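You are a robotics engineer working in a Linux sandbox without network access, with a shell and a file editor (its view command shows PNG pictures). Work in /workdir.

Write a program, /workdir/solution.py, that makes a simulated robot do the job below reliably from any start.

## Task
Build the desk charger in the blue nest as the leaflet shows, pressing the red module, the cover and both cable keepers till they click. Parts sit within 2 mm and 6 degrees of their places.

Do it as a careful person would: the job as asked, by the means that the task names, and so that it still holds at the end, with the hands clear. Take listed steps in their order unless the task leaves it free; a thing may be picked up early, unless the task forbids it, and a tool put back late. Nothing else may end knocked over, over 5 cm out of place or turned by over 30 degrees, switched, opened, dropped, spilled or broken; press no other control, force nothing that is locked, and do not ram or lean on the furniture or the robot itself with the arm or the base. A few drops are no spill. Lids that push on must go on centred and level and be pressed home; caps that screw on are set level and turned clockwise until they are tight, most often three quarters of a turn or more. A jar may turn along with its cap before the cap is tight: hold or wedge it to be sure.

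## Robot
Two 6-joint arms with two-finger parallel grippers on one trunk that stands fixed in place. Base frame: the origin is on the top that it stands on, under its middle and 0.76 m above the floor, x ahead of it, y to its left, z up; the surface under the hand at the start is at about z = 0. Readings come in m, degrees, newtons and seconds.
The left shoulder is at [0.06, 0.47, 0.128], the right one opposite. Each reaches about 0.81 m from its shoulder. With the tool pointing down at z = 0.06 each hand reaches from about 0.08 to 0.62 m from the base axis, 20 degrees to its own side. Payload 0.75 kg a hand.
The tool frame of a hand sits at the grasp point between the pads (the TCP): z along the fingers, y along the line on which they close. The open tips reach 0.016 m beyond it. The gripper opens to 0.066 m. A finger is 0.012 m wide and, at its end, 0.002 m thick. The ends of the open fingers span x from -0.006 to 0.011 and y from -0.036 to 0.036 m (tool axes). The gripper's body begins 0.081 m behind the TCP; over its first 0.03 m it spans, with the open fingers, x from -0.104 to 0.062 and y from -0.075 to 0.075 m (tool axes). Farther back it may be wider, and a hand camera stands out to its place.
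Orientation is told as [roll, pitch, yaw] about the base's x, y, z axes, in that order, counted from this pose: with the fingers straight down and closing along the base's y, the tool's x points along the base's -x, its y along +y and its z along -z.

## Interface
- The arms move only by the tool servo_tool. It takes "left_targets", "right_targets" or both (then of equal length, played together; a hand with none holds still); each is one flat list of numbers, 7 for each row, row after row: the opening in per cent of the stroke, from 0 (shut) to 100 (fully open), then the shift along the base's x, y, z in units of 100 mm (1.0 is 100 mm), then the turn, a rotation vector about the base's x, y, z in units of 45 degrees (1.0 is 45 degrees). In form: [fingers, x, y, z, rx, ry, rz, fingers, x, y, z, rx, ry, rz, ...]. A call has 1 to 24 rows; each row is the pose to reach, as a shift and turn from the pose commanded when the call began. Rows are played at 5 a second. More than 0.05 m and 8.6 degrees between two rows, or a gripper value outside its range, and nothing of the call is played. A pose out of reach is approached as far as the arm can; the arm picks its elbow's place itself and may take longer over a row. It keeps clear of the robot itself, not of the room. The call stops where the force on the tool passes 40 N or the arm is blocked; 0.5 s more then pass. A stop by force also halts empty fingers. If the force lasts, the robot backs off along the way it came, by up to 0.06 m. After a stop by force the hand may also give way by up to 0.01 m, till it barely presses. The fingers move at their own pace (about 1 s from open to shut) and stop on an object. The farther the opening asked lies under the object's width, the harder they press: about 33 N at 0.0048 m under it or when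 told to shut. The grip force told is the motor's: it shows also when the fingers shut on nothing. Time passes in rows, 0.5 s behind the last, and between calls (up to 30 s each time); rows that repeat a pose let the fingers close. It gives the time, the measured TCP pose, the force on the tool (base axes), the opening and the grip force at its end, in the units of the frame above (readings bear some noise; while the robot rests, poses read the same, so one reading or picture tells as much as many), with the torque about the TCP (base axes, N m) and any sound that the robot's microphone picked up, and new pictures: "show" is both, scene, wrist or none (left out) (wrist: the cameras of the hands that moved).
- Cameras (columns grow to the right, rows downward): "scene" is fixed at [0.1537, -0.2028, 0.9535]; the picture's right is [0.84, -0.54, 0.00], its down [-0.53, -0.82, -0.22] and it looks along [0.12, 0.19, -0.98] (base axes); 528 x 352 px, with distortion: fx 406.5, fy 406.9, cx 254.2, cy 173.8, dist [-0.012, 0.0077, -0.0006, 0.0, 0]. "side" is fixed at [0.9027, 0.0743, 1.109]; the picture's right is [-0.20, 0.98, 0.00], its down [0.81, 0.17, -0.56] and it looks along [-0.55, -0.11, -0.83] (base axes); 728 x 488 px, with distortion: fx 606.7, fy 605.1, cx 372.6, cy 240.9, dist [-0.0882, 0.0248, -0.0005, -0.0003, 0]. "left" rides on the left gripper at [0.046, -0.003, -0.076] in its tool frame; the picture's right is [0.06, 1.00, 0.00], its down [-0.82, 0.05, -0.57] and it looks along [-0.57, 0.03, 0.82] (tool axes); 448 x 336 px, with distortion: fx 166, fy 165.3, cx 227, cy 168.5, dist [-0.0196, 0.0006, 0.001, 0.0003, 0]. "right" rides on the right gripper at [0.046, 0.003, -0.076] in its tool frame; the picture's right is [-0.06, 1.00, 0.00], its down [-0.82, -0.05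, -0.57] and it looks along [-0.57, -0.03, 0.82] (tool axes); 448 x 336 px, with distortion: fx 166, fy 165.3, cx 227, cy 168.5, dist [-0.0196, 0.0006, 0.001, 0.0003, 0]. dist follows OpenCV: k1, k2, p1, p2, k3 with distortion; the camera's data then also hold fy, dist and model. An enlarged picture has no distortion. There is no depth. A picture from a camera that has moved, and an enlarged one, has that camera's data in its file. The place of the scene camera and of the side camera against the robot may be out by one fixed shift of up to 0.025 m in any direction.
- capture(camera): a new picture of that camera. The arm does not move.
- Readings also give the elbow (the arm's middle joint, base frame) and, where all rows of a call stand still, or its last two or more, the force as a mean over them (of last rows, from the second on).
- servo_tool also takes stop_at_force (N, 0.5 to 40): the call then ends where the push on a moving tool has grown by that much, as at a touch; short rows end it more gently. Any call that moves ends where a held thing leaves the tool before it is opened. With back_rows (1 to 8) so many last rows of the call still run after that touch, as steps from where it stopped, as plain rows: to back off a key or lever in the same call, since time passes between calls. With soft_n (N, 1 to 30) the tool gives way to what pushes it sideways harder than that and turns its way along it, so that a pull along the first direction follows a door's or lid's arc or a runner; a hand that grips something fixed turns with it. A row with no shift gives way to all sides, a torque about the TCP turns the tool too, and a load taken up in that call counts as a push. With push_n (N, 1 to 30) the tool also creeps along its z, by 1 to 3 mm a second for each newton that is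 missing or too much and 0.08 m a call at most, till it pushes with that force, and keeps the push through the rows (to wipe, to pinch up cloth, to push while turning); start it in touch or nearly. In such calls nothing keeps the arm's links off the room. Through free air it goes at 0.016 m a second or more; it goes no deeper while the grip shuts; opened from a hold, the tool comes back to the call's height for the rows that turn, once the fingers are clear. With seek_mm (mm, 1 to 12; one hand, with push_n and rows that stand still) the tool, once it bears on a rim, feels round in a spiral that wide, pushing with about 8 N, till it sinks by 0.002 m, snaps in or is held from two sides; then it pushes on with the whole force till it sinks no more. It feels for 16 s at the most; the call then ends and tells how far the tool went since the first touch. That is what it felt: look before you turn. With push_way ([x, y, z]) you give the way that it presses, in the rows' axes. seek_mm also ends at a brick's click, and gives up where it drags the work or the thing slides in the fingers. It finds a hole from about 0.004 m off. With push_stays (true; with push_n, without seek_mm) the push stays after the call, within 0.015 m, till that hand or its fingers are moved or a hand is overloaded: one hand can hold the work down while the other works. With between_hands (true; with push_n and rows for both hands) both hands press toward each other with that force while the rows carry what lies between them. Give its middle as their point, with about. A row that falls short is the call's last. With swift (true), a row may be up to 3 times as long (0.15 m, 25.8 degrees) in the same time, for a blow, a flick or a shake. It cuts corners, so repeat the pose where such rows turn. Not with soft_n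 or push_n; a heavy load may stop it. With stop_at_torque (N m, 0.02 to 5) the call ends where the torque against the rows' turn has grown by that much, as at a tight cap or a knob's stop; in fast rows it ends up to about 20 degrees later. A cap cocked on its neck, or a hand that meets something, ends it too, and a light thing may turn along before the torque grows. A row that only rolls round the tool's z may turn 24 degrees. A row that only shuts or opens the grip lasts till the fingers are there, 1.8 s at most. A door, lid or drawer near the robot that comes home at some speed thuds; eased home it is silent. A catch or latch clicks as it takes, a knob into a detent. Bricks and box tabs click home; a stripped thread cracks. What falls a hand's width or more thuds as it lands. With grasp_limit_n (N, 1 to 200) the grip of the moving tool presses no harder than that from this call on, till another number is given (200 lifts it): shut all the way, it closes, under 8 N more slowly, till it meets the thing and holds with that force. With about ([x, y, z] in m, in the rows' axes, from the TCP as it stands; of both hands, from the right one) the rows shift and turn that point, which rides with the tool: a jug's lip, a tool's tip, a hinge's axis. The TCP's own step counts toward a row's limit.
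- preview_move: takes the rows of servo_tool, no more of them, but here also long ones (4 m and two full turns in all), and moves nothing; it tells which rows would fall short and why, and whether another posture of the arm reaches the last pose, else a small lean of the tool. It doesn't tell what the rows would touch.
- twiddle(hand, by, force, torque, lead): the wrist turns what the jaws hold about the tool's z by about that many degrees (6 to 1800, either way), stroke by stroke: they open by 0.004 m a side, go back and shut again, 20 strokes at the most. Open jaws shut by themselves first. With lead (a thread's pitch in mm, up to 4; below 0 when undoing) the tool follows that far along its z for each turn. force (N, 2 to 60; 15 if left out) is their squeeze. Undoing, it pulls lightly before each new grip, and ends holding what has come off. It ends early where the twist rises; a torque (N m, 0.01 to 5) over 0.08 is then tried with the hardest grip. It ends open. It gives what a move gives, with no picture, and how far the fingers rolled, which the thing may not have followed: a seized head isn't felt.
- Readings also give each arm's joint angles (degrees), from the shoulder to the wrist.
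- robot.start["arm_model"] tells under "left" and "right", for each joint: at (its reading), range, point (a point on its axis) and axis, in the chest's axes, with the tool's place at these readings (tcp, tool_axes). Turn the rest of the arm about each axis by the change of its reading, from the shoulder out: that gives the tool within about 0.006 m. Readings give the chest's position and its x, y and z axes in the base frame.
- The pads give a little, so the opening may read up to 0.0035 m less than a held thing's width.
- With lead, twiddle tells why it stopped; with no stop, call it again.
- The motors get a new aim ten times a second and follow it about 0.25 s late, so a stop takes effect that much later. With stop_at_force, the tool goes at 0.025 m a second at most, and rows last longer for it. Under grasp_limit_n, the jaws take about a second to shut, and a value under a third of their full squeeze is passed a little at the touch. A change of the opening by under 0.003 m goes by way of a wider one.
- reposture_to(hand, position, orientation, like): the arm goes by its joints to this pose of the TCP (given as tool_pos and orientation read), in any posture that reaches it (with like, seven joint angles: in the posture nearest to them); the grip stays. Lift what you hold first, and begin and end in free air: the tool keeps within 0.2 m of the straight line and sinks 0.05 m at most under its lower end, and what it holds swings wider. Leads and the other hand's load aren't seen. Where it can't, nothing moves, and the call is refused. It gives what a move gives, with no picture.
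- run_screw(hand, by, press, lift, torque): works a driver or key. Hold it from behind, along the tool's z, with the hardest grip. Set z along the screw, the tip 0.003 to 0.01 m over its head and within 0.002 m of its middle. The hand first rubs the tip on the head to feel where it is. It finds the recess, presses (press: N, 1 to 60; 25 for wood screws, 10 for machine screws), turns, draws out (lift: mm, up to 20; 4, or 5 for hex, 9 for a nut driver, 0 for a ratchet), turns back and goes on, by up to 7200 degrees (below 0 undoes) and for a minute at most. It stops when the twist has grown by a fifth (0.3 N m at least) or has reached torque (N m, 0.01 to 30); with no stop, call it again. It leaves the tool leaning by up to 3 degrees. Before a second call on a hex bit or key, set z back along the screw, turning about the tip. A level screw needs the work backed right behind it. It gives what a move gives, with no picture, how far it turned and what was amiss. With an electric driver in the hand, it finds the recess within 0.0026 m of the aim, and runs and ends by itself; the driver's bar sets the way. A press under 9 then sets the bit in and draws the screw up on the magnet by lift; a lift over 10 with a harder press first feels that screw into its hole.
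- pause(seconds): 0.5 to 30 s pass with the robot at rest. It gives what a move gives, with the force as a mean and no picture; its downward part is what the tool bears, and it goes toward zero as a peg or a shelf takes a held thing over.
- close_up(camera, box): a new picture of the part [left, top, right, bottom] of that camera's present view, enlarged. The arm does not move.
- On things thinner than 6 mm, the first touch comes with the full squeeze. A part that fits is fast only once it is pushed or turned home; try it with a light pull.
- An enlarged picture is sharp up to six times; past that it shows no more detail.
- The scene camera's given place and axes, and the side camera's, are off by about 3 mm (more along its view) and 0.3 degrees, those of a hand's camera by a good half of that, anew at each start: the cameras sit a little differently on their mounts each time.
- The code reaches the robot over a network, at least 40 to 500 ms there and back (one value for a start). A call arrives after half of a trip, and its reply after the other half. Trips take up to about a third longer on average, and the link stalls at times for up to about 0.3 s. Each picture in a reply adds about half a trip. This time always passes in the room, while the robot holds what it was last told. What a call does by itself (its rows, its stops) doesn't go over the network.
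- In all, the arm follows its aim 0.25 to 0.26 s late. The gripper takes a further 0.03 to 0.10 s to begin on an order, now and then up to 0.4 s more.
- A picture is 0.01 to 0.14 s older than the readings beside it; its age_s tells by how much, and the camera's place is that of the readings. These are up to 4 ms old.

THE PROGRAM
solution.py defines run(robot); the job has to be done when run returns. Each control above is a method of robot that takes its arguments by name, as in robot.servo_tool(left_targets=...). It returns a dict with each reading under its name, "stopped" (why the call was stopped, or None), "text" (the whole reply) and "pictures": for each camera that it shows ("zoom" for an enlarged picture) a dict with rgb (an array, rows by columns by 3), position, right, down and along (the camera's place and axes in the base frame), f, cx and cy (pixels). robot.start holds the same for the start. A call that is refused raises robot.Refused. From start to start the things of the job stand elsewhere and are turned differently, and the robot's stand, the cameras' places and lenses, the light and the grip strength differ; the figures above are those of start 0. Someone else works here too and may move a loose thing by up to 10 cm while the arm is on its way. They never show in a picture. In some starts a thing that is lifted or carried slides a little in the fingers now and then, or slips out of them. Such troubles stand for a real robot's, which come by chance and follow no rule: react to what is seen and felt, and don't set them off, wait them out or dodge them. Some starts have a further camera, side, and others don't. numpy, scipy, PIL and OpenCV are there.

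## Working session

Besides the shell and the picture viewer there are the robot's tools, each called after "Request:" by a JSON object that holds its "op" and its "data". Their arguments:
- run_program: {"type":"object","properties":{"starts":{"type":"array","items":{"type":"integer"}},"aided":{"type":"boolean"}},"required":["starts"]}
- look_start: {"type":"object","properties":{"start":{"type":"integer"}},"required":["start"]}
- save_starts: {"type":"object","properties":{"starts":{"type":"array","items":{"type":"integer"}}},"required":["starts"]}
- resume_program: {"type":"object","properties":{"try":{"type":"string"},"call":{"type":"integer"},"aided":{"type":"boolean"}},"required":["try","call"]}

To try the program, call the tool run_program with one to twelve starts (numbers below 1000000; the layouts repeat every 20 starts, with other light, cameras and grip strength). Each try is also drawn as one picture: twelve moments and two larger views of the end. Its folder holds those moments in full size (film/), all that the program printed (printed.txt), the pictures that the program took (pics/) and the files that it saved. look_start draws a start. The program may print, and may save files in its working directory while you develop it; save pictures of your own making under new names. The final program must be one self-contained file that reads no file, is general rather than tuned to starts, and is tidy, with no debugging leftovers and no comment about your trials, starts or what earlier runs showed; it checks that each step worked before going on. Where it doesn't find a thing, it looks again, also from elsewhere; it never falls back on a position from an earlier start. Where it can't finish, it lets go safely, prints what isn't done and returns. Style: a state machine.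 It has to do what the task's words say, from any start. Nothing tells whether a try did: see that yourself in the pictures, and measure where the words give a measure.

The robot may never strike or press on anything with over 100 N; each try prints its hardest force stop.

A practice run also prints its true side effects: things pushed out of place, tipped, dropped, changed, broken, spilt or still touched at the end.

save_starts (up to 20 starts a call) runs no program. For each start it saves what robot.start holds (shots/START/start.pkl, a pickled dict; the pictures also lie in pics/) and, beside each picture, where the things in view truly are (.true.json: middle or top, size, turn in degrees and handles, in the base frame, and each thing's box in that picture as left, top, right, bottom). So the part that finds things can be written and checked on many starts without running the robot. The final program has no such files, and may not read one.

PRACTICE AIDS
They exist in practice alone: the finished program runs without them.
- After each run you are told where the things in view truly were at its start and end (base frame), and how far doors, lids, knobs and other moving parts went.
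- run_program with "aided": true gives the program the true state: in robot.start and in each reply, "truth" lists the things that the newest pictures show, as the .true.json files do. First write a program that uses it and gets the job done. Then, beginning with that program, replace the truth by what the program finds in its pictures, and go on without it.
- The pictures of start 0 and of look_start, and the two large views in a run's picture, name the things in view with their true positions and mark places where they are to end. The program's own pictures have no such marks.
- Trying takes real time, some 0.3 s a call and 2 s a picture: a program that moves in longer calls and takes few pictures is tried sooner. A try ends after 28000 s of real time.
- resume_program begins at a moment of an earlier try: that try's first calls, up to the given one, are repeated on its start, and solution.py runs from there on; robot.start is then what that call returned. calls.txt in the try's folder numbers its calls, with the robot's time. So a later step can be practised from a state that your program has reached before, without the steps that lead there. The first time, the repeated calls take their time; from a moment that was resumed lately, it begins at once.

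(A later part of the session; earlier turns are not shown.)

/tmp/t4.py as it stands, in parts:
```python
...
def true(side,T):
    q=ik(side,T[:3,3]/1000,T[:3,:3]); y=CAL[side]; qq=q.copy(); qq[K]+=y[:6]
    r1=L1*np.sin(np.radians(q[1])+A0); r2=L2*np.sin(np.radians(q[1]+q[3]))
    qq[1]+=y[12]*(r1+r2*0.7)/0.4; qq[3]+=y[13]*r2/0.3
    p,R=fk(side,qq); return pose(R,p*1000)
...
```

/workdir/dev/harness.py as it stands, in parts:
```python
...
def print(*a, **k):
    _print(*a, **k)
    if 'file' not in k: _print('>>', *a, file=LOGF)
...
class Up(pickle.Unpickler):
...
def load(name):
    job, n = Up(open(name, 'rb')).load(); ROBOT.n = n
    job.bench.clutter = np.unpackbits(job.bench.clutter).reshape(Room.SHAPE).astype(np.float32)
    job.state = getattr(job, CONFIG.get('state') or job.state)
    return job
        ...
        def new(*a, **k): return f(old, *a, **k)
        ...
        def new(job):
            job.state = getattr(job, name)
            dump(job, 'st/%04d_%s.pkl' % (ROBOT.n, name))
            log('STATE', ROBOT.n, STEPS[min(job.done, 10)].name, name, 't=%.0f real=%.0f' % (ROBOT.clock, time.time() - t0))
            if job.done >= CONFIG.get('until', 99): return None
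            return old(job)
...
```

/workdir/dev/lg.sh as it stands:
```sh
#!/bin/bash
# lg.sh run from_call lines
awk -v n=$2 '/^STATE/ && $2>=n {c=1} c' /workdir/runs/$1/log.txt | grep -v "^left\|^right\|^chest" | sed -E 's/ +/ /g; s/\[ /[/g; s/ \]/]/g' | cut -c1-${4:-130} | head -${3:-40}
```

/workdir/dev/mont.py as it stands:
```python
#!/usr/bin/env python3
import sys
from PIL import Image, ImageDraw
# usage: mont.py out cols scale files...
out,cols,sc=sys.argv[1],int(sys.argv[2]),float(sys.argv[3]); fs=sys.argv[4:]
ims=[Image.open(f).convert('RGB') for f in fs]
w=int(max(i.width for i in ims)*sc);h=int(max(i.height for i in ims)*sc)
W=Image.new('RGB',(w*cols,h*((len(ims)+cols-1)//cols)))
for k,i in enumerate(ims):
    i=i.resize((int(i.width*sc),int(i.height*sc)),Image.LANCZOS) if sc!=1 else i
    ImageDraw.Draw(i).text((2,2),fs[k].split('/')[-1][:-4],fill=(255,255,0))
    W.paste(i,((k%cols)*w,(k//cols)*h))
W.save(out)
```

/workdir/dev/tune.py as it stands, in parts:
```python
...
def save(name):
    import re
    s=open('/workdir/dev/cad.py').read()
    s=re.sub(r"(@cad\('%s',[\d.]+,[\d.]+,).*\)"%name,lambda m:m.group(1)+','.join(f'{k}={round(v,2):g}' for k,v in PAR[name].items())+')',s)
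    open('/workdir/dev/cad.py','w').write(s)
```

```bash
cd /workdir; for s in 9 1; do n=$(grep "top cover align" runs/019_start$s/log.txt | cut -d' ' -f2); bash dev/lg.sh 019_start$s $n 75 150 | grep -v "NO sup \[0. 0.\]"; done
```

```text
STATE 70 top cover align t=132 real=126
 mv 71 l free to [183.96 47.67 74.88] miss [-0.67 2.58 -0.01] F [-1.2 5.2 -3.4] w 57.6
 track 0072 NEST OK sup [0.93 0.92] inn [-0.57 -0.51 0.91 -0.52 0.22 -0.04] z 2.0
 track 0072 COVER OK sup [0.9 0.9] inn [-0.11 -0.12 0.04 0.11 0.28 -0.01] z 1.1
 mv 73 l free to [184.02 46. 62.23] miss [-0.5 0.88 -0.65] F [-2.8 5.5 -3.5] w 57.6
 track 0074 HOUSING OK sup [0.72 0.86] inn [-2.39 3.56 -0.25 0.12 0.05 -0.25] z 13.0
 track 0074 NEST OK sup [0.88 0.87] inn [0.34 0.26 -0.19 -0.13 0.32 0.08] z 1.9
 track 0074 COVER OK sup [0.86 0.86] inn [0.01 -0.04 -0.16 -0.06 0.04 -0.02] z 0.7
STATE 74 top cover insert t=136 real=133
 mv 75 l free to [184.53 46.44 61.82] miss [1.57 -1.82 0.45] F [2.8 -6.3 -0.3] w 57.6
 mv 76 l free to [183.43 46.74 61.91] miss [0.47 -1.52 0.55] F [0.9 -2.1 0.] w 57.6
 mv 77 l free to [184.14 47.54 62.21] miss [1.18 -0.71 0.85] F [-0.3 3.2 -1.] w 57.6
 mv 78 l cont to [184.22 46.64 59.33] miss [1.26 -1.62 4.47] F [-0.2 0.2 3.4] w 57.6
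 misfit [1.85 1.18 6.65 0.17 -0.52 -0.11]
 SOUND 79 {'heard': 'snap'}
 bear [-1.4 2.2 2.9]
 misfit [2.27 0.19 4.64 -0.03 -0.53 0.09]
 track 0080 HOUSING OK sup [0.84 0.93] inn [-2.46 -0.6 0.92 0.57 0.23 0.34] z 6.3
 track 0080 NEST OK sup [0.89 0.89] inn [0.03 -0.64 -0.36 0.16 -0.2 0.01] z 1.2
 track 0080 COVER OK sup [0.86 0.86] inn [0.16 0.11 0.22 0.6 -0.17 0.18] z 2.5
 misfit [1.78 3.77 3.97 0.11 -0.46 -0.2]
 mv 82 l cont to [185.34 42.48 68.82] miss [1.41 -2.62 0.02] F [1.9 -6.2 0.3] w 62.4
 mv 83 l free to [185.47 41.67 86.04] miss [0.13 -0.82 1.22] F [0.6 -4.2 1.4] w 62.4
STATE 83 top cover press t=153 real=150
 mv 84 l free to [179.59 69.52 136.65] miss [-2.45 -0.94 3.26] F [-0.9 0.2 -0.7] w 65.5
 track 0085 COVER OK sup [0.87 0.87] inn [0.26 0.96 0.39 0.51 0.06 0.14] z 1.5
 track 0085 HOUSING OK sup [0.7 0.7] inn [1.62 0.51 1.94 -1.04 -0.74 -0.01] z 4.6
 track 0085 NEST OK sup [0.94 0.94] inn [0.36 -1.24 -1.08 0.14 0.27 0.15] z 2.9
 mv 86 l free to [206.93 40.37 132.62] miss [0.22 1.09 -0.79] F [-4.2 10. -3.1] w 65.5
 track 0087 COVER OK sup [0.81 0.81] inn [1.12 -0.56 -0.13 -0.42 -0.08 0.32] z 2.1
 track 0087 HOUSING OK sup [0.59 0.62] inn [0.94 -2.65 -1.49 -0.39 0.86 -1.07] z 8.3
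 track 0087 NEST OK sup [0.77 0.77] inn [-1.05 0.53 -0.55 -0.22 -0.15 0.01] z 3.6
 misfit [-0.74 1.31 4.08 0.04 0.1 1.15]
 mv 88 l free to [181.47 41.5 82.56] miss [-0.46 -0.95 -0.92] F [-1.6 2.6 -1.] w 0.0
 mv 89 l free to [183.07 42.5 70.44] miss [1.14 0.05 -1.03] F [0.2 -0.1 -1.1] w 0.0
 mv 90 l free to [182.96 41.01 70.55] miss [1.03 -1.45 -0.92] F [1.5 -4.1 -0.7] w 0.0
 mv 91 l free to [182.48 43.51 70.34] miss [0.55 1.05 -1.13] F [-0.2 0.9 -1.2] w 0.0
 mv 92 l cont to [182.56 42. 69.35] miss [0.63 -0.45 2.88] F [1.9 -4.4 5.3] w 0.0
 press 3 lean 0 [0.6 -0.6 0.8 -0.3 -0.2 -0.] [1.6 -4.4 10.3] None None
 press 6 lean 0 [0.6 -0.6 0.7 -0.4 -0.2 -0.] [1.3 -5.4 14.4] None None
 press 10 lean 0 [0.5 -0.5 0.7 -0.4 -0.2 -0.] [0.8 -5.1 16.5] None None
 press 14 lean 0 [0.5 -0.4 0.7 -0.4 -0.2 -0.] [0.9 -1.8 17.6] None None
 press 18 lean 0 [0.4 -0.3 0.6 -0.5 -0.2 -0.] [1. -3.1 22.1] None None
 press 22 lean 0 [0.4 -0.2 0.6 -0.4 -0.2 -0.] [-0.8 3.2 22.4] None None
 press 26 lean 0 [0.3 -0.1 0.6 -0.4 -0.2 -0.] [0.5 -3.3 30.6] None None
 press 30 lean 0 [0.2 0. 0.5 -0.5 -0.2 -0.] [1.7 -5.2 34.7] None None
 mv 101 l cont to [182.07 41.9 78.36] miss [0.14 -0.55 1.89] F [1.4 -4.6 -0.1] w 0.0
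 mv 102 l free to [183. 41.89 99.18] miss [1.07 -0.56 0.71] F [1.1 0.9 -1.2] w 65.5
STATE 102 top cover check t=188 real=183
 mv 103 l free to [209.36 47.77 133.14] miss [0.84 0.41 -0.12] F [-2. 4.1 -0.9] w 65.5
 track 0104 COVER OK sup [0.79 0.79] inn [0.04 0.21 0.17 0.15 0.24 0.11] z 0.3
 track 0104 HOUSING OK sup [0.7 0.71] inn [0.91 0.6 -0.62 -0.33 0.2 1.26] z 3.7
 track 0104 NEST OK sup [0.73 0.73] inn [-0.62 -0.21 0.22 0.13 -0.22 -0.06] z 2.4
 mv 105 l free to [169.99 68.51 133.11] miss [-0.58 -1.38 0.18] F [1.7 -7.5 2.8] w 65.5
 track 0106 COVER OK sup [0.86 0.86] inn [-0.65 0.23 0.32 0.08 0.03 -0.02] z 1.4
 track 0106 HOUSING OK sup [0.71 0.71] inn [0.23 -0.16 1.36 -2.21 0.17 0.6] z 6.5
 track 0106 NEST OK sup [0.91 0.92] inn [0.82 -0.43 -0.46 -0.19 0.19 0.07] z 3.2
 misfit [0.04 0.18 4.08 -0.13 0.86 -0.4]
>> CHECK top cover True [0.04 0.18 4.08 -0.13 0.86 -0.4]
>> top cover: it does not sit in its place
STATE 106 top cover recover t=194 real=188
>> END done 1 calls 106 t=194 real=188 cpu=14
STATE 79 top cover align t=154 real=140
 mv 80 r free to [224.9 -30.18 77.49] miss [-1.23 1.46 -0.41] F [2. 6.4 -1.3] w 57.4
 track 0081 HOUSING OK sup [0.7 0.7] inn [-0.48 -0.57 0.52 0.64 0.25 0.27] z 2.6
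 track 0081 NEST OK sup [0.72 0.74] inn [-0.9 0.2 0.2 -0.3 0.17 0.45] z 2.9
 track 0081 COVER OK sup [0.76 0.74] inn [-0.11 -0.01 0.07 -0.09 0.39 0.03] z 0.8
 mv 82 r free to [224.79 -31.77 65.54] miss [-1.37 0.21 -0.27] F [0.7 3.5 -0.4] w 57.4
 track 0083 HOUSING OK sup [0.59 0.66] inn [-0.6 -0.17 1.16 3.17 -0.14 1.01] z 7.0
 track 0083 NEST OK sup [0.8 0.82] inn [0.18 -0.52 0.01 -0.1 0.45 -0.42] z 2.6
 track 0083 COVER OK sup [0.8 0.77] inn [-0.03 -0.03 0.08 -0.06 0.27 -0.01] z 0.7
STATE 83 top cover insert t=158 real=146
 mv 84 r free to [225.64 -32.28 62.77] miss [-0.82 -0.59 -1.99] F [-0.1 1. -4.] w 57.4
 mv 85 r free to [225.44 -32.36 64.85] miss [-1.02 -0.67 0.09] F [0.9 2.7 -1.1] w 57.4
 mv 86 r free to [226.03 -32.55 64.75] miss [-0.43 -0.87 -0.01] F [-2.6 -7.3 -2.] w 57.4
 SOUND 87 {'heard': 'snap'}
 mv 87 r cont to [226.25 -31.11 59.6] miss [-0.2 0.57 1.34] F [-2. -1.7 -1.8] w 57.4
 misfit [-0.66 -0.22 3.54 -0.13 0.13 0.16]
 mv 88 r cont to [226.75 -30.73 59.31] miss [0.3 0.96 4.25] F [1.6 3.4 5.2] w 57.4
 misfit [-1.09 0.4 3.26 0.16 0.43 -0.02]
 bear [0.7 4.4 9.1]
 misfit [-1.09 0.3 3.26 0.16 0.43 -0.02]
 track 0090 HOUSING OK sup [0.58 0.59] inn [-1.3 -0.04 0.31 0.76 -0.29 1.44] z 5.3
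 track 0090 NEST OK sup [0.84 0.88] inn [-0.15 -0.8 -0.2 0.02 0.04 -0.23] z 2.3
 track 0090 COVER OK sup [0.79 0.76] inn [-0.08 -0.24 0.1 -0.81 0.25 0.02] z 2.8
 misfit [-0.28 0.63 3.07 0.2 -0. -1.32]
 mv 92 r cont to [227.93 -30.26 71.77] miss [0.7 0.51 0.42] F [3. 5.5 -0.7] w 62.7
 mv 93 r free to [228.44 -29.7 88.77] miss [0.51 0.56 0.99] F [2.5 3.4 0.1] w 62.7
STATE 93 top cover press t=176 real=166
 mv 94 r free to [224.29 -49.7 135.25] miss [1.84 0.47 1.5] F [0.4 2.8 0.3] w 65.6
 track 0095 COVER OK sup [0.84 0.84] inn [1.18 -0.13 -0.73 -1.19 0.19 -0.15] z 2.3
 track 0095 HOUSING OK sup [0.61 0.62] inn [1.29 0.2 0.41 2.96 -0.16 -0.85] z 8.4
 track 0095 NEST OK sup [0.92 0.92] inn [0.03 -0.13 -1.86 -0.08 0.11 0.21] z 4.3
 mv 96 r free to [247.63 -15.57 136.] miss [1.65 -0.07 2.67] F [1.6 3.7 1.2] w 65.6
 track 0097 COVER OK sup [0.81 0.51] inn [1.68 0.38 1.19 0.96 -0.21 -0.13] z 3.2
 track 0097 HOUSING OK sup [0.68 0.68] inn [-1.11 0.26 0.12 -1.25 3.27 -0.48] z 8.4
 track 0097 NEST OK sup [0.69 0.68] inn [-0.63 -0.04 -0.17 0.1 0.3 -0.31] z 2.3
 misfit [-0.12 -0.41 3.18 0.97 -1.21 -0.45]
 mv 98 r free to [227.42 -34.19 83.75] miss [2.65 -0.54 0.7] F [1.5 0.4 -0.5] w 0.0
 mv 99 r free to [225.4 -34.61 70.91] miss [0.62 -0.96 -0.14] F [0.7 -1.4 -0.7] w 0.0
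 mv 100 r free to [224.39 -35.42 70.] miss [-0.38 -1.77 -1.05] F [-2.6 -6.1 -2.5] w 0.0
 mv 101 r free to [225.09 -34.31 70.31] miss [0.32 -0.66 -0.74] F [-1.6 -4.9 -1.6] w 0.0
 mv 102 r cont to [225. -32.93 68.52] miss [0.22 0.72 2.47] F [0.3 3.8 2.9] w 0.0
 press 3 lean 0 [0.1 0.9 0.4 0.3 -0.2 0.] [-1.2 -1.7 6.9] None None
 press 6 lean 0 [0.1 0.9 0.3 0.3 -0.2 0.] [-1.3 -4.4 9.4] None None
 press 10 lean 0 [0.1 1. 0.3 0.4 -0.2 0.] [0.4 0.7 14.5] None None
 press 14 lean 0 [0. 1. 0.2 0.6 -0.3 0.] [-0.2 -1.6 18.] None None
 press 18 lean 0 [-0.1 1.1 0.1 0.6 -0.2 0.] [1.2 2.3 23.5] None None
 press 22 lean 0 [-0.1 1.1 0.1 0.7 -0.2 0.] [1.8 1.9 26.9] None None
 press 26 lean 0 [-0.2 1.1 0.1 0.7 -0.2 0.] [0.9 0.2 30.2] None None
 press 30 lean 0 [-0.2 1.1 -0. 0.7 -0.2 0.] [2.2 3.3 34.1] None None
 mv 111 r cont to [224.71 -34.47 76.28] miss [-0.07 -0.82 0.23] F [-2.7 -6. -1.8] w 0.0
 mv 112 r free to [224.86 -34.68 98.4] miss [0.09 -1.04 0.35] F [-1.5 -7.4 -3.3] w 66.1
STATE 112 top cover check t=210 real=198
 mv 113 r free to [250.92 -30.94 133.7] miss [0.35 -0.22 0.26] F [-3.3 -7.5 -2.1] w 66.1
 track 0114 COVER OK sup [0.81 0.81] inn [0.37 -1.77 0.33 -0.33 -0.12 0.12] z 1.9
 track 0114 HOUSING OK sup [0.77 0.77] inn [-0.44 -1.5 0.57 -0.8 1.45 -0.38] z 5.0
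 track 0114 NEST OK sup [0.73 0.73] inn [0.42 -0.05 -0.31 0.05 -0.41 0.07] z 1.5
 mv 115 r free to [215.28 -48.59 134.31] miss [-0.94 1.66 0.61] F [1.3 3.3 1.1] w 66.1
 track 0116 COVER OK sup [0.8 0.8] inn [-1.7 0.08 -0.08 -0.22 0. -0.3] z 2.9
 track 0116 HOUSING OK sup [0.8 0.81] inn [0.26 0.03 0.02 1.62 -1.78 0.3] z 6.1
 track 0116 NEST OK sup [0.77 0.77] inn [0.48 0.21 -0.24 0.47 -0.68 0.22] z 2.3
 misfit [-0.86 0.14 3.14 1.16 -1.46 -0.19]
>> CHECK top cover True [-0.86 0.14 3.14 1.16 -1.46 -0.19]
>> top cover: it does not sit in its place
STATE 116 top cover recover t=216 real=204
>> END done 1 calls 116 t=216 real=204 cpu=16
```

```bash
cd /workdir; for s in 3 5; do n=$(grep "top cover align" runs/019_start$s/log.txt | cut -d' ' -f2); bash dev/lg.sh 019_start$s $n 75 150 | grep -v "NO sup \[0. 0.\]" | grep -v " mv .* free"; done; python dev/mont.py /tmp/m.png 3 1 $(ls runs/019_start9/v/*o.png | tail -3) $(ls runs/019_start5/v/*o.png | tail -3)  $(ls runs/019_start3/v/*o.png | tail -3)
```

```text
STATE 81 top cover align t=143 real=134
 track 0083 HOUSING OK sup [0.57 0.56] inn [1.61 -1.44 -1.65 -0.11 0.12 0.13] z 4.0
 track 0083 NEST OK sup [0.95 0.97] inn [-1.31 1.29 0.34 0.1 -0.2 0.17] z 3.4
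 track 0083 COVER OK sup [0.83 0.86] inn [-0.06 -0.23 -6.09 -0.07 -0.44 -0.32] z 20.9
 track 0085 NEST OK sup [0.92 0.91] inn [0.28 -0.45 0.33 -0.1 -0.02 0.03] z 1.8
 track 0085 COVER OK sup [0.89 0.89] inn [0.01 0.38 -1.01 0.91 0.63 0.28] z 4.3
STATE 85 top cover insert t=146 real=140
 STOPPED 86 stopped in row 3 (right hand): the held thing left the tool; the commanded pose is now the measured one
>> top cover: the right hand met something on its way
STATE 86 top cover recover t=148 real=141
>> END done 1 calls 86 t=148 real=141 cpu=13
STATE 86 top cover align t=186 real=163
 track 0088 NEST OK sup [0.94 0.93] inn [0.7 0.62 0.47 -0.03 0.05 0.4] z 2.6
 track 0088 COVER OK sup [0.91 0.91] inn [-0.03 -0.08 0.13 0.08 0.18 -0.06] z 0.7
 track 0090 NEST OK sup [0.87 0.87] inn [0.18 0.01 -0.21 0.22 0.24 0.1] z 1.3
 track 0090 COVER OK sup [0.86 0.86] inn [0.04 0.02 0.17 -0.02 -0.1 -0.05] z 0.9
STATE 90 top cover insert t=191 real=170
 mv 94 r cont to [186.46 -104.18 62.31] miss [-0.79 1.36 4.44] F [-0.2 0.9 6.4] w 57.6
 misfit [-1.06 -1.33 6.63 -0.13 0.41 -0.52]
 bear [1.2 2.8 8.5]
 misfit [-1.45 -1.46 6.62 -0.13 0.51 -0.32]
 track 0096 NEST OK sup [0.89 0.89] inn [0.03 0.13 -0.14 -0.57 0.57 -0.01] z 2.9
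 track 0096 COVER OK sup [0.87 0.87] inn [-0.07 -0.07 0.14 -0.15 0.15 0.] z 0.9
 misfit [-1.68 -2.05 6.59 -0.13 0.39 -0.31]
 mv 97 r cont to [188.3 -105.61 64.49] miss [1.07 -0.07 0.14] F [0. -2.3 -1.3] w 57.6
 SOUND 100 {'heard': 'snap'}
 mv 100 r cont to [187.2 -105.7 59.9] miss [-0.03 -0.17 2.05] F [-0.4 -0.6 4.3] w 57.6
 misfit [0.18 -0.02 4.26 -0.15 -0.01 -0.12]
 mv 101 r cont to [187.11 -105.61 59.8] miss [-0.12 -0.07 5.15] F [0. -0.5 8.5] w 57.6
 misfit [0.1 -0.08 4.15 0.05 0.08 -0.12]
 bear [-0.2 -0.3 7.7]
 misfit [0.23 -0.13 4.24 0.05 0.08 -0.12]
 track 0103 HOUSING OK sup [0.82 0.82] inn [-0.03 -0.08 -0.01 -0.01 -0.01 0.11] z 0.2
 track 0103 NEST OK sup [0.84 0.87] inn [-0.02 -0.41 -0.07 0.06 0.89 -0.02] z 1.9
 track 0103 COVER OK sup [0.81 0.81] inn [0.07 -0.02 0.25 -0.05 -0.14 0.14] z 1.5
 misfit [0.13 -0.34 3.97 0.2 -0.02 -0.03]
 mv 105 r cont to [187.57 -104.73 72.48] miss [-0.01 0.39 0.44] F [0.3 0.5 -1.6] w 62.7
STATE 106 top cover press t=220 real=205
 track 0108 COVER OK sup [0.85 0.85] inn [-0.08 -0.39 -0.63 -0.49 0.08 0.06] z 1.0
 track 0108 HOUSING OK sup [0.59 0.6] inn [-0.51 -0.04 1.17 2.52 -0.83 0.24] z 6.7
 track 0108 NEST OK sup [0.92 0.91] inn [-0.21 -0.75 -1.24 -0. -0.25 0.11] z 3.5
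 track 0110 COVER OK sup [0.74 0.75] inn [0.26 -0.77 0.85 1.09 -0.3 0.04] z 3.2
 track 0110 HOUSING OK sup [0.65 0.58] inn [-0.61 -0.09 2.32 -0.03 3.4 0.24] z 8.8
 track 0110 NEST OK sup [0.76 0.76] inn [-0.19 0.53 -0.07 0.07 -0.42 0.18] z 2.8
 misfit [-0.58 0. 3.61 1.25 -0.52 -0.01]
 mv 113 r cont to [182.07 -111.18 68.01] miss [0.67 0.1 1.91] F [-0.3 0.4 2.2] w 0.0
 press 3 lean 0 [0.7 0. -0.1 -0. -0.1 -0.1] [1.3 2.9 7.4] None None
 press 6 lean 0 [0.6 -0.1 -0.2 -0. -0.1 -0.1] [0.2 1.5 10.5] None None
 press 10 lean 0 [0.5 -0.3 -0.2 0.1 -0.2 -0.] [-0.1 -2.3 11.4] None None
 press 14 lean 0 [0.7 -0.6 -0.3 0.2 -0.2 -0.] [0.6 -2.3 17.] None None
 press 18 lean 0 [0.6 -0.7 -0.4 0.3 -0.3 -0.] [2.6 6.1 24.7] None None
 press 22 lean 0 [0.6 -0.6 -0.4 0.4 -0.3 -0.] [2.7 6.5 27.9] None None
 press 26 lean 0 [0.6 -0.5 -0.5 0.4 -0.3 -0.] [4. 6.7 33.8] None None
 press 30 lean 0 [0.6 -0.5 -0.5 0.4 -0.3 -0.] [0.7 4.1 36.4] None None
 mv 122 r cont to [181.06 -112.58 75.98] miss [-0.34 -1.3 -0.12] F [-0.4 -0.7 -1.6] w 0.0
STATE 123 top cover check t=254 real=236
 track 0125 COVER OK sup [0.76 0.76] inn [-0.25 -0.64 0.06 0.08 0.05 0.09] z 0.8
 track 0125 HOUSING OK sup [0.57 0.61] inn [-0.63 -0.31 0.52 -0.96 2.43 0.42] z 4.5
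 track 0125 NEST OK sup [0.76 0.77] inn [0.1 0.66 0.13 -0.08 -0.31 0.15] z 2.2
 track 0127 COVER OK sup [0.79 0.79] inn [-0.62 -1.52 2.67 -2.1 -0.73 -0.15] z 6.2
 track 0127 HOUSING OK sup [0.73 0.75] inn [0.1 1. 1.42 1.74 -2.03 0.35] z 6.1
 track 0127 NEST OK sup [0.9 0.9] inn [0.45 -0.7 -1.56 -0.17 0.53 0.05] z 3.8
 misfit [1.04 0.35 6.47 2.82 -2.43 -0.31]
>> CHECK top cover True [1.04 0.35 6.47 2.82 -2.43 -0.31]
>> top cover: it does not sit in its place
STATE 127 top cover recover t=260 real=243
>> END done 1 calls 127 t=260 real=243 cpu=16
```

View /tmp/m.png

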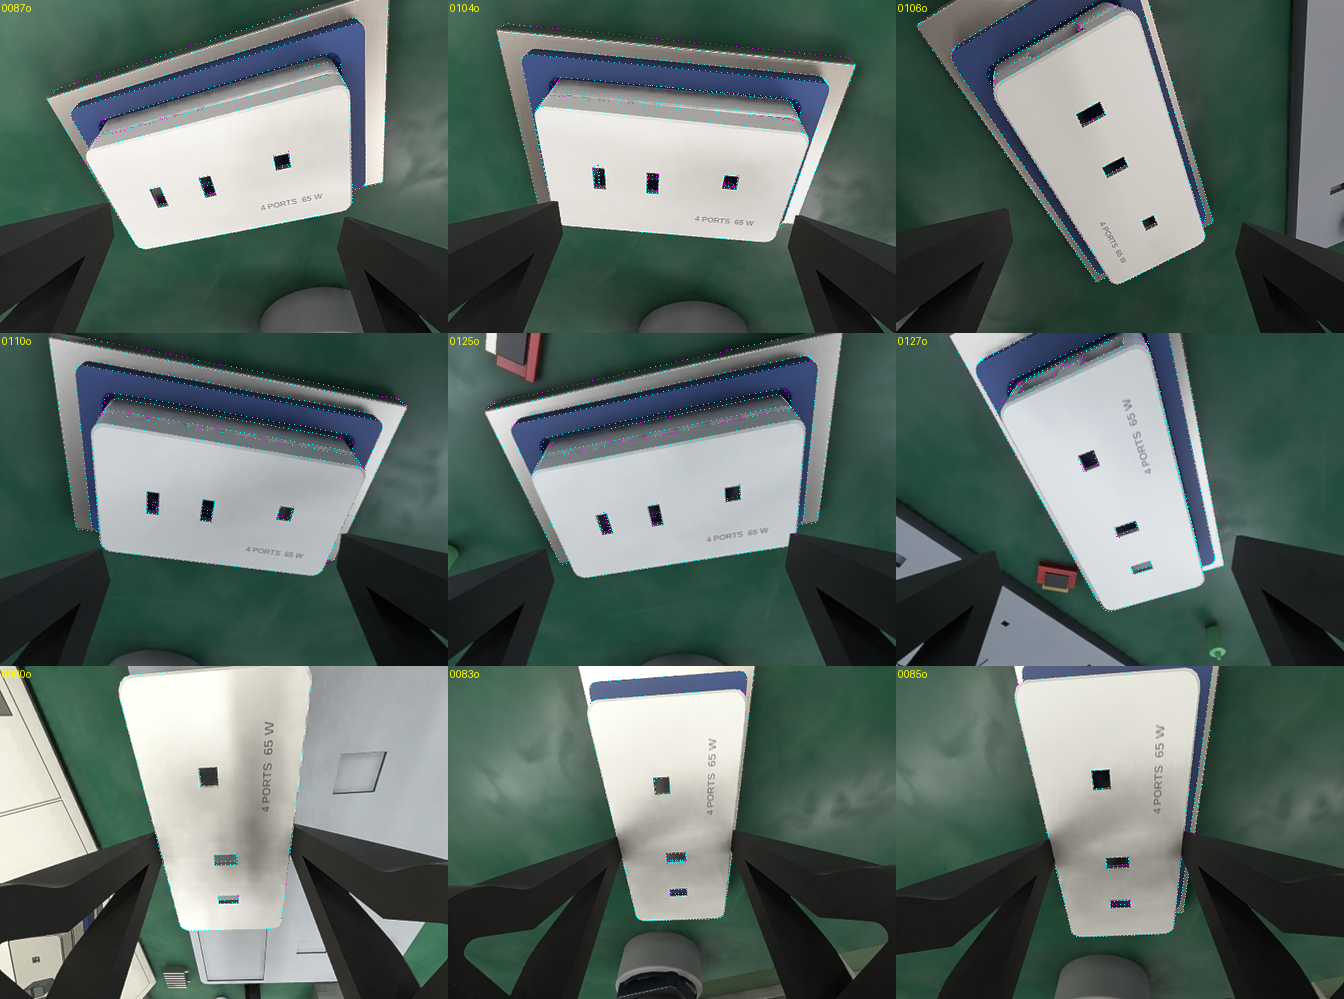

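```bash
cd /workdir; cat dev/tune.py; cat dev/lab.py; ls runs/01[4-9]*/v/*.pkl | wc -l
```

```text
import sys; sys.path.insert(0,'/workdir/dev')
from lab import *
exec(src('a','b','d'))
exec(open('/workdir/dev/cad.py').read())
def initial(m,v,Ts,reach=80,keep=6):
    T=Ts[0]; px=v.f*m.size/v.project(apply(T,m.middle))[1]
    M=Matcher(v,90/px)
    c=sorted([M.best(m,T,reach) for T in Ts],key=lambda x:-x[0])[:keep]
    r=[fit(m,T,[v],(9,6,4,2.5,1.6,1.0),prior=(T,np.diag([.01,.01,.02,.1,.1,.02]))) for s,T in c]
    return max(r,key=lambda x:x[1])
def around(T,m,dz=(-6,0,6),dy=(-4,0,4)): return [shift(0,0,z)@T@turn(Z,y) for z in dz for y in dy]
def tune(name,data,rounds=(3,2,1.4,1.0,1.0),damp=1.0):
    """data: list of [view,T]"""
    P=PAR[name]; keys=[k for k in P if k[0]!='_']; f=MK[name][0]
    for w in rounds:
        m=build(name)
        def pts(Q):
            S=f(NS(Q)); o=m.origin; out=np.zeros((len(o),3))
            for s in range(len(S)):
                i=np.flatnonzero(o[:,0]==s); t=o[i,3:4]
                out[i]=S[s].points[o[i,1].astype(int)]*(1-t)+S[s].points[o[i,2].astype(int)]*t
            return out
        p0=pts(P); D=np.stack([(pts({**P,k:P[k]+0.01})-p0)/0.01 for k in keys],-1)
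        H=np.eye(len(keys))*damp; g=np.zeros(len(keys)); ss=[]
        for d in data:
            v,T=d; T,s,_=fit(m,T,[v],(w*1.5,w),most=1500); d[1]=T; ss.append(s)
            c=Contour(v,m,T,1500); c.lay(T); c.search(int(3*w)+2); r,wt=c.residual(np.zeros(len(c.index)),w); wt=wt*min(1,200/len(r))
            A=c.slope; B=np.einsum('ni,nik->nk',A[:,:3]@T[:3,:3],D[c.index])
            AA=np.linalg.inv((A.T*wt)@A+1e-3*np.eye(6)); AB=(A.T*wt)@B
            H+=(B.T*wt)@B-AB.T@AA@AB; g+=B.T@(wt*r)-AB.T@AA@(A.T@(wt*r))
        st=np.linalg.solve(H,g)*1.3
        for k,x in zip(keys,st): P[k]=float(P[k]+x)
    sd=np.sqrt(np.diag(np.linalg.inv(H)))*2
    print(name,'support',np.round(ss,2)); print(','.join(f'{k}={v:.2f}' for k,v in P.items())); print('sd',' '.join(f'{k}:{s:.2f}' for k,s in zip(keys,sd)))
    return build(name)
def tune(name,data,rounds=(3,2,1.4,1.0,1.0),damp=1.0,hold=None,skip=()):
    P=PAR[name]; keys=[k for k in P if k[0]!='_' and k not in skip]; f=MK[name][0]
    T0=[d[1].copy() for d in data]
    for w in rounds:
        m=build(name)
        def pts(Q):
            S=f(NS(Q)); o=m.origin; out=np.zeros((len(o),3))
            for s in range(len(S)):
                i=np.flatnonzero(o[:,0]==s); t=o[i,3:4]
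                out[i]=S[s].points[o[i,1].astype(int)]*(1-t)+S[s].points[o[i,2].astype(int)]*t
            return out
        p0=pts(P); D=np.stack([(pts({**P,k:P[k]+0.01})-p0)/0.01 for k in keys],-1)
        H=np.eye(len(keys))*damp; g=np.zeros(len(keys)); ss=[]
        for d,Tp in zip(data,T0):
            v,T=d[:2]; h=d[2] if len(d)>2 else hold
            T,s,_=fit(m,T,[v],(w*1.5,w),most=1500,prior=None if h is None else (Tp,h)); d[1]=T; ss.append(s)
            c=Contour(v,m,T,1500)
            if len(c.index)<6: continue
            c.lay(T); c.search(int(3*w)+2); r,wt=c.residual(np.zeros(len(c.index)),w); wt=wt*min(1,200/len(r))
            A=c.slope; B=np.einsum('ni,nik->nk',A[:,:3]@T[:3,:3],D[c.index])
            hh=1e-3*np.eye(6) if h is None else h*(0.5*w)**2*3.3
            AA=np.linalg.inv((A.T*wt)@A+hh); AB=(A.T*wt)@B
            H+=(B.T*wt)@B-AB.T@AA@AB; g+=B.T@(wt*r)-AB.T@AA@(A.T@(wt*r)+hh@gap(Tp,T)*(h is not None))
        st=np.linalg.solve(H,g)*1.3
        for k,x in zip(keys,st): P[k]=float(P[k]+x)
    sd=np.sqrt(np.diag(np.linalg.inv(H)))*2
    print(name,'support',np.round(ss,2)); print(','.join(f'{k}={v:.2f}' for k,v in P.items())); print('sd',' '.join(f'{k}:{s:.2f}' for k,s in zip(keys,sd)))
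    return build(name)
def save(name):
    import re
    s=open('/workdir/dev/cad.py').read()
    s=re.sub(r"(@cad\('%s',[\d.]+,[\d.]+,).*\)"%name,lambda m:m.group(1)+','.join(f'{k}={round(v,2):g}' for k,v in PAR[name].items())+')',s)
    open('/workdir/dev/cad.py','w').write(s)
import sys,pickle,glob,time,json,os
from PIL import Image
import numpy as np
np.set_printoptions(precision=3,suppress=True,linewidth=170)
def src(*names):
    return ''.join(open(f).read() for f in sorted(glob.glob('/workdir/src/*.py')) if not names or os.path.basename(f)[0] in names)
def logs(pat):
    out=[]
    for d in sorted(glob.glob('/workdir/runs/'+pat)):
        if not os.path.exists(d+'/log.pkl'): continue
        for e in pickle.load(open(d+'/log.pkl','rb')):
            e['dir']=d; e['run']=os.path.basename(d); out.append(e)
    return out
def pic_of(e):
    return dict(e['cam'],rgb=np.array(Image.open(f"{e['dir']}/{e['name']}.png").convert('RGB')))
def sheet(ims,cols,out='/workdir/pics/z.png'):
    h=max(i.shape[0] for i in ims); w=max(i.shape[1] for i in ims)
    W=np.zeros((h*((len(ims)+cols-1)//cols),w*cols,3),np.uint8)
    for k,i in enumerate(ims): W[k//cols*h:k//cols*h+i.shape[0],k%cols*w:k%cols*w+i.shape[1]]=i
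    Image.fromarray(W).save(out)
def draw(view,model,T,label='',k=1,base=None):
    import cv2
    g=sys.modules['__main__'].__dict__
    im=np.clip(view.rgb,0,255).astype(np.uint8) if base is None else base
    if k!=1 and base is None: im=cv2.resize(im,None,fx=k,fy=k,interpolation=cv2.INTER_CUBIC)
    c=g['Contour'](view,model,T,3000)
    if len(c.index)>3:
        c.lay(T); c.search(4); s=c.support()
        for p,v in zip((c.pixels+0.5)*k-0.5,s):
            x,y=int(round(p[0])),int(round(p[1]))
            if 0<=x<im.shape[1] and 0<=y<im.shape[0]: im[y,x]=(0,255,255) if v>0.35 else (255,0,255)
    if label: cv2.putText(im,label,(3,12),0,0.4,(255,255,0))
    return im
def ortho(view,T,z,xr,yr,s,grid=10):
    import cv2
    g=sys.modules['__main__'].__dict__
    xs=np.arange(-xr*s,xr*s+1)/s; ys=-np.arange(-yr*s,yr*s+1)/s
    Xg,Yg=np.meshgrid(xs,ys)
    uv=view.project(g['apply'](T,np.dstack([Xg,Yg,0*Xg+z])))[0].astype('f4')
    im=np.clip(cv2.remap(view.rgb,uv,None,cv2.INTER_CUBIC),0,255).astype(np.uint8)
    for x in range(-(xr//grid)*grid,xr+1,grid):
        im[::4,int((x+xr)*s)]=(255,0,0); cv2.putText(im,str(x),(int((x+xr)*s)+1,10),0,0.33,(255,255,0))
    for y in range(-(yr//grid)*grid,yr+1,grid):
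        im[int((yr-y)*s),::4]=(255,0,0); cv2.putText(im,str(y),(1,int((yr-y)*s)-1),0,0.33,(255,255,0))
    return im
def truth_pose(t):
    g=sys.modules['__main__'].__dict__
    return g['pose'](g['rot']([0,0,t['yaw']]),np.array(t['centre'])*1000)
404
```

```bash
cd /workdir; python - <<'E'
from PIL import Image
a=Image.open('runs/019_start9/v/0087.png').crop((40,0,420,200)).resize((1140,600),Image.LANCZOS)
b=Image.open('runs/019_start9/v/0106.png').crop((20,0,400,130)).resize((1140,390),Image.LANCZOS)
W=Image.new('RGB',(1140,990)); W.paste(a,(0,0)); W.paste(b,(0,600)); W.save('/tmp/m.png')
E
```

```text
(no output)
```

View /tmp/m.png

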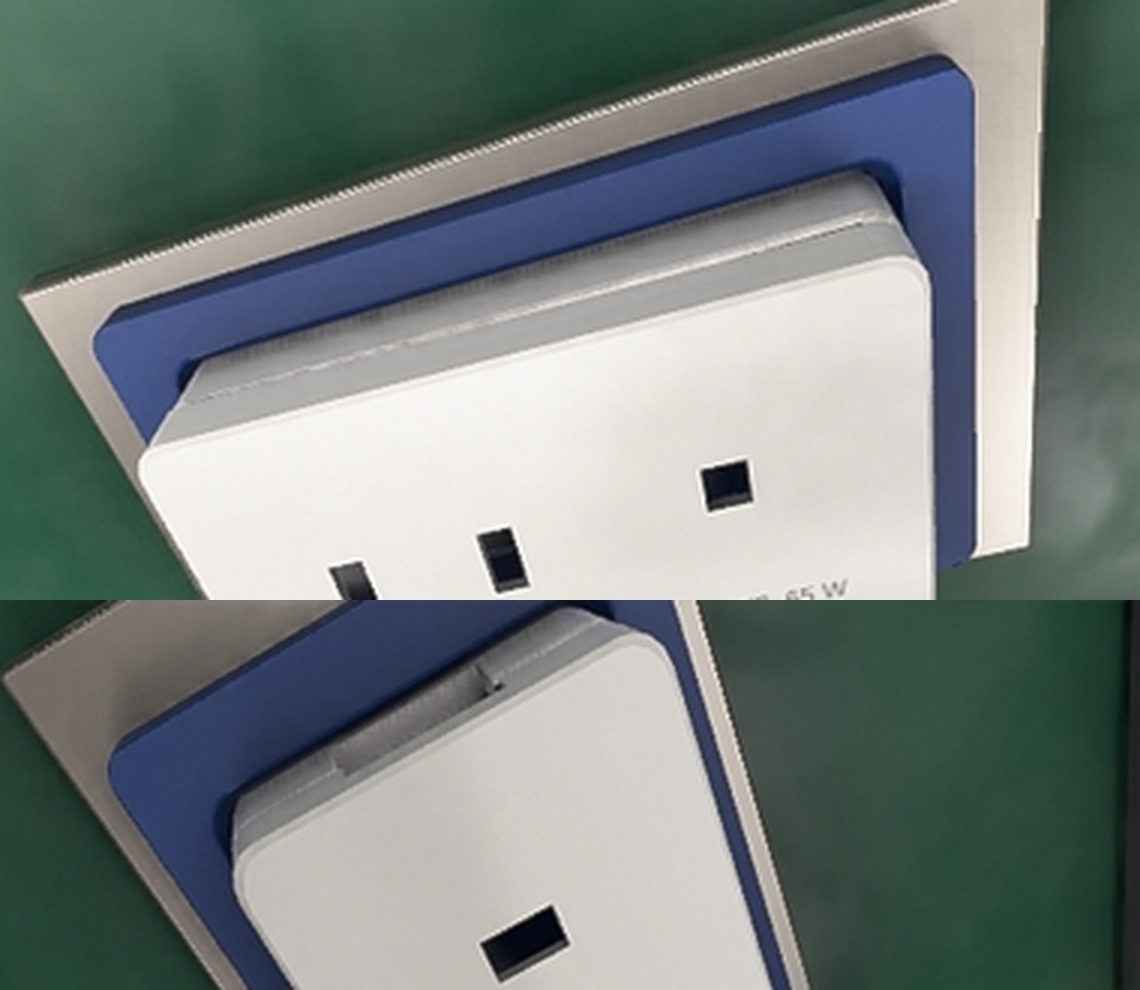

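```bash
cd /workdir; python - <<'E'
import json,glob
seen={}
for f in glob.glob('shots/*/pics/*.true.json'):
    d=json.load(open(f))
    for t in (d if isinstance(d,list) else d.get('things',[])):
        if 'size' in t: seen.setdefault(t['name'],set()).add(tuple(t['size']))
for k,v in seen.items(): print(k,sorted(v)[:4])
E
python dev/mont.py /tmp/m.png 3 1 runs/019_start9/v/0012.png runs/019_start9/v/0014.png runs/019_start9/v/0016.png runs/019_start5/v/0012.png runs/019_start5/v/0014.png runs/019_start5/v/0016.png; ls runs/019_start9/v | head -30
```

```text
assembly nest [(0.16, 0.09, 0.021)]
lower housing [(0.112, 0.058, 0.02)]
main board [(0.072, 0.046, 0.022)]
mains inlet [(0.018, 0.026, 0.021)]
blue port block [(0.018, 0.021, 0.021)]
orange port block [(0.018, 0.021, 0.021)]
cooling block [(0.01, 0.03, 0.026)]
light guide [(0.012, 0.012, 0.032)]
control module [(0.006, 0.026, 0.022)]
top cover [(0.112, 0.058, 0.018)]
cable keeper [(0.014, 0.026, 0.016)]
closing jig [(0.09, 0.07, 0.042)]
screwed charger board [(0.038, 0.016, 0.04)]
fitted charger board [(0.038, 0.016, 0.04)]
charger [(0.037, 0.02, 0.057)]
kit tray [(0.35, 0.2, 0.012)]
torn foam tray [(0.132, 0.135, 0.02)]
charger shell [(0.037, 0.02, 0.057)]
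charger tester [(0.2, 0.19, 0.1)]
0009.pkl
0009.png
0010.pkl
0010.png
0010o.png
0012.pkl
0012.png
0012o.png
0014.pkl
0014.png
0014o.png
0017.pkl
0017.png
0017o.png
0019.pkl
0019.png
0019o.png
0021.pkl
0021.png
0023.pkl
0023.png
0023o.png
0026.pkl
0026.png
0026o.png
0035.pkl
0035.png
0035o.png
0038.pkl
0038.pngTraceback (most recent call last):
  File "/workdir/dev/mont.py", line 6, in <module>
    ims=[Image.open(f).convert('RGB') for f in fs]
         ~~~~~~~~~~^^^
    fp = builtins.open(filename, "rb")
FileNotFoundError: [Errno 2] No such file or directory: 'runs/019_start9/v/0016.png'
```

View /tmp/m.png

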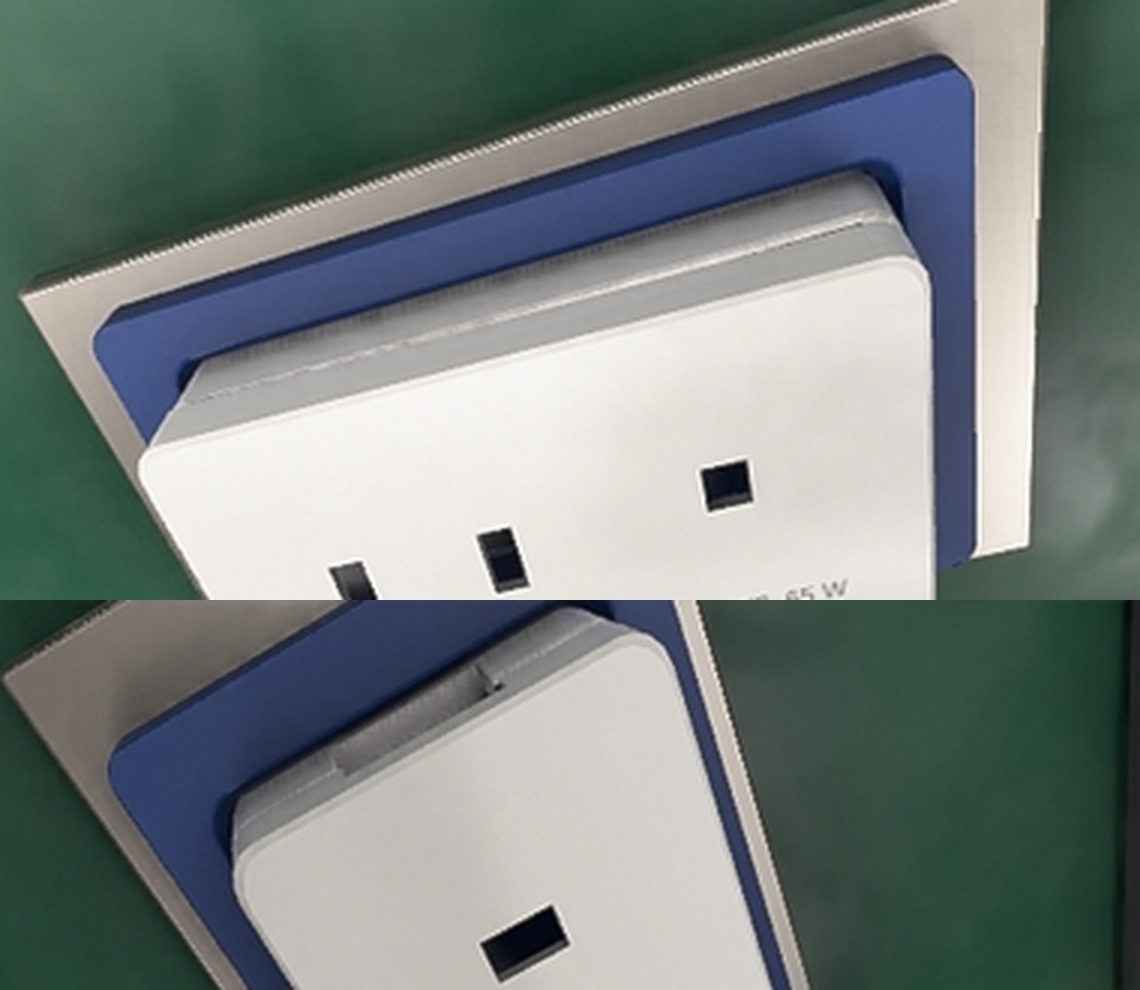

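```bash
cd /workdir; python dev/mont.py /tmp/m.png 2 1.6 runs/019_start9/v/0012.png runs/019_start9/v/0012o.png runs/019_start9/v/0017.png runs/019_start9/v/0017o.png
```

```text
(no output)
```

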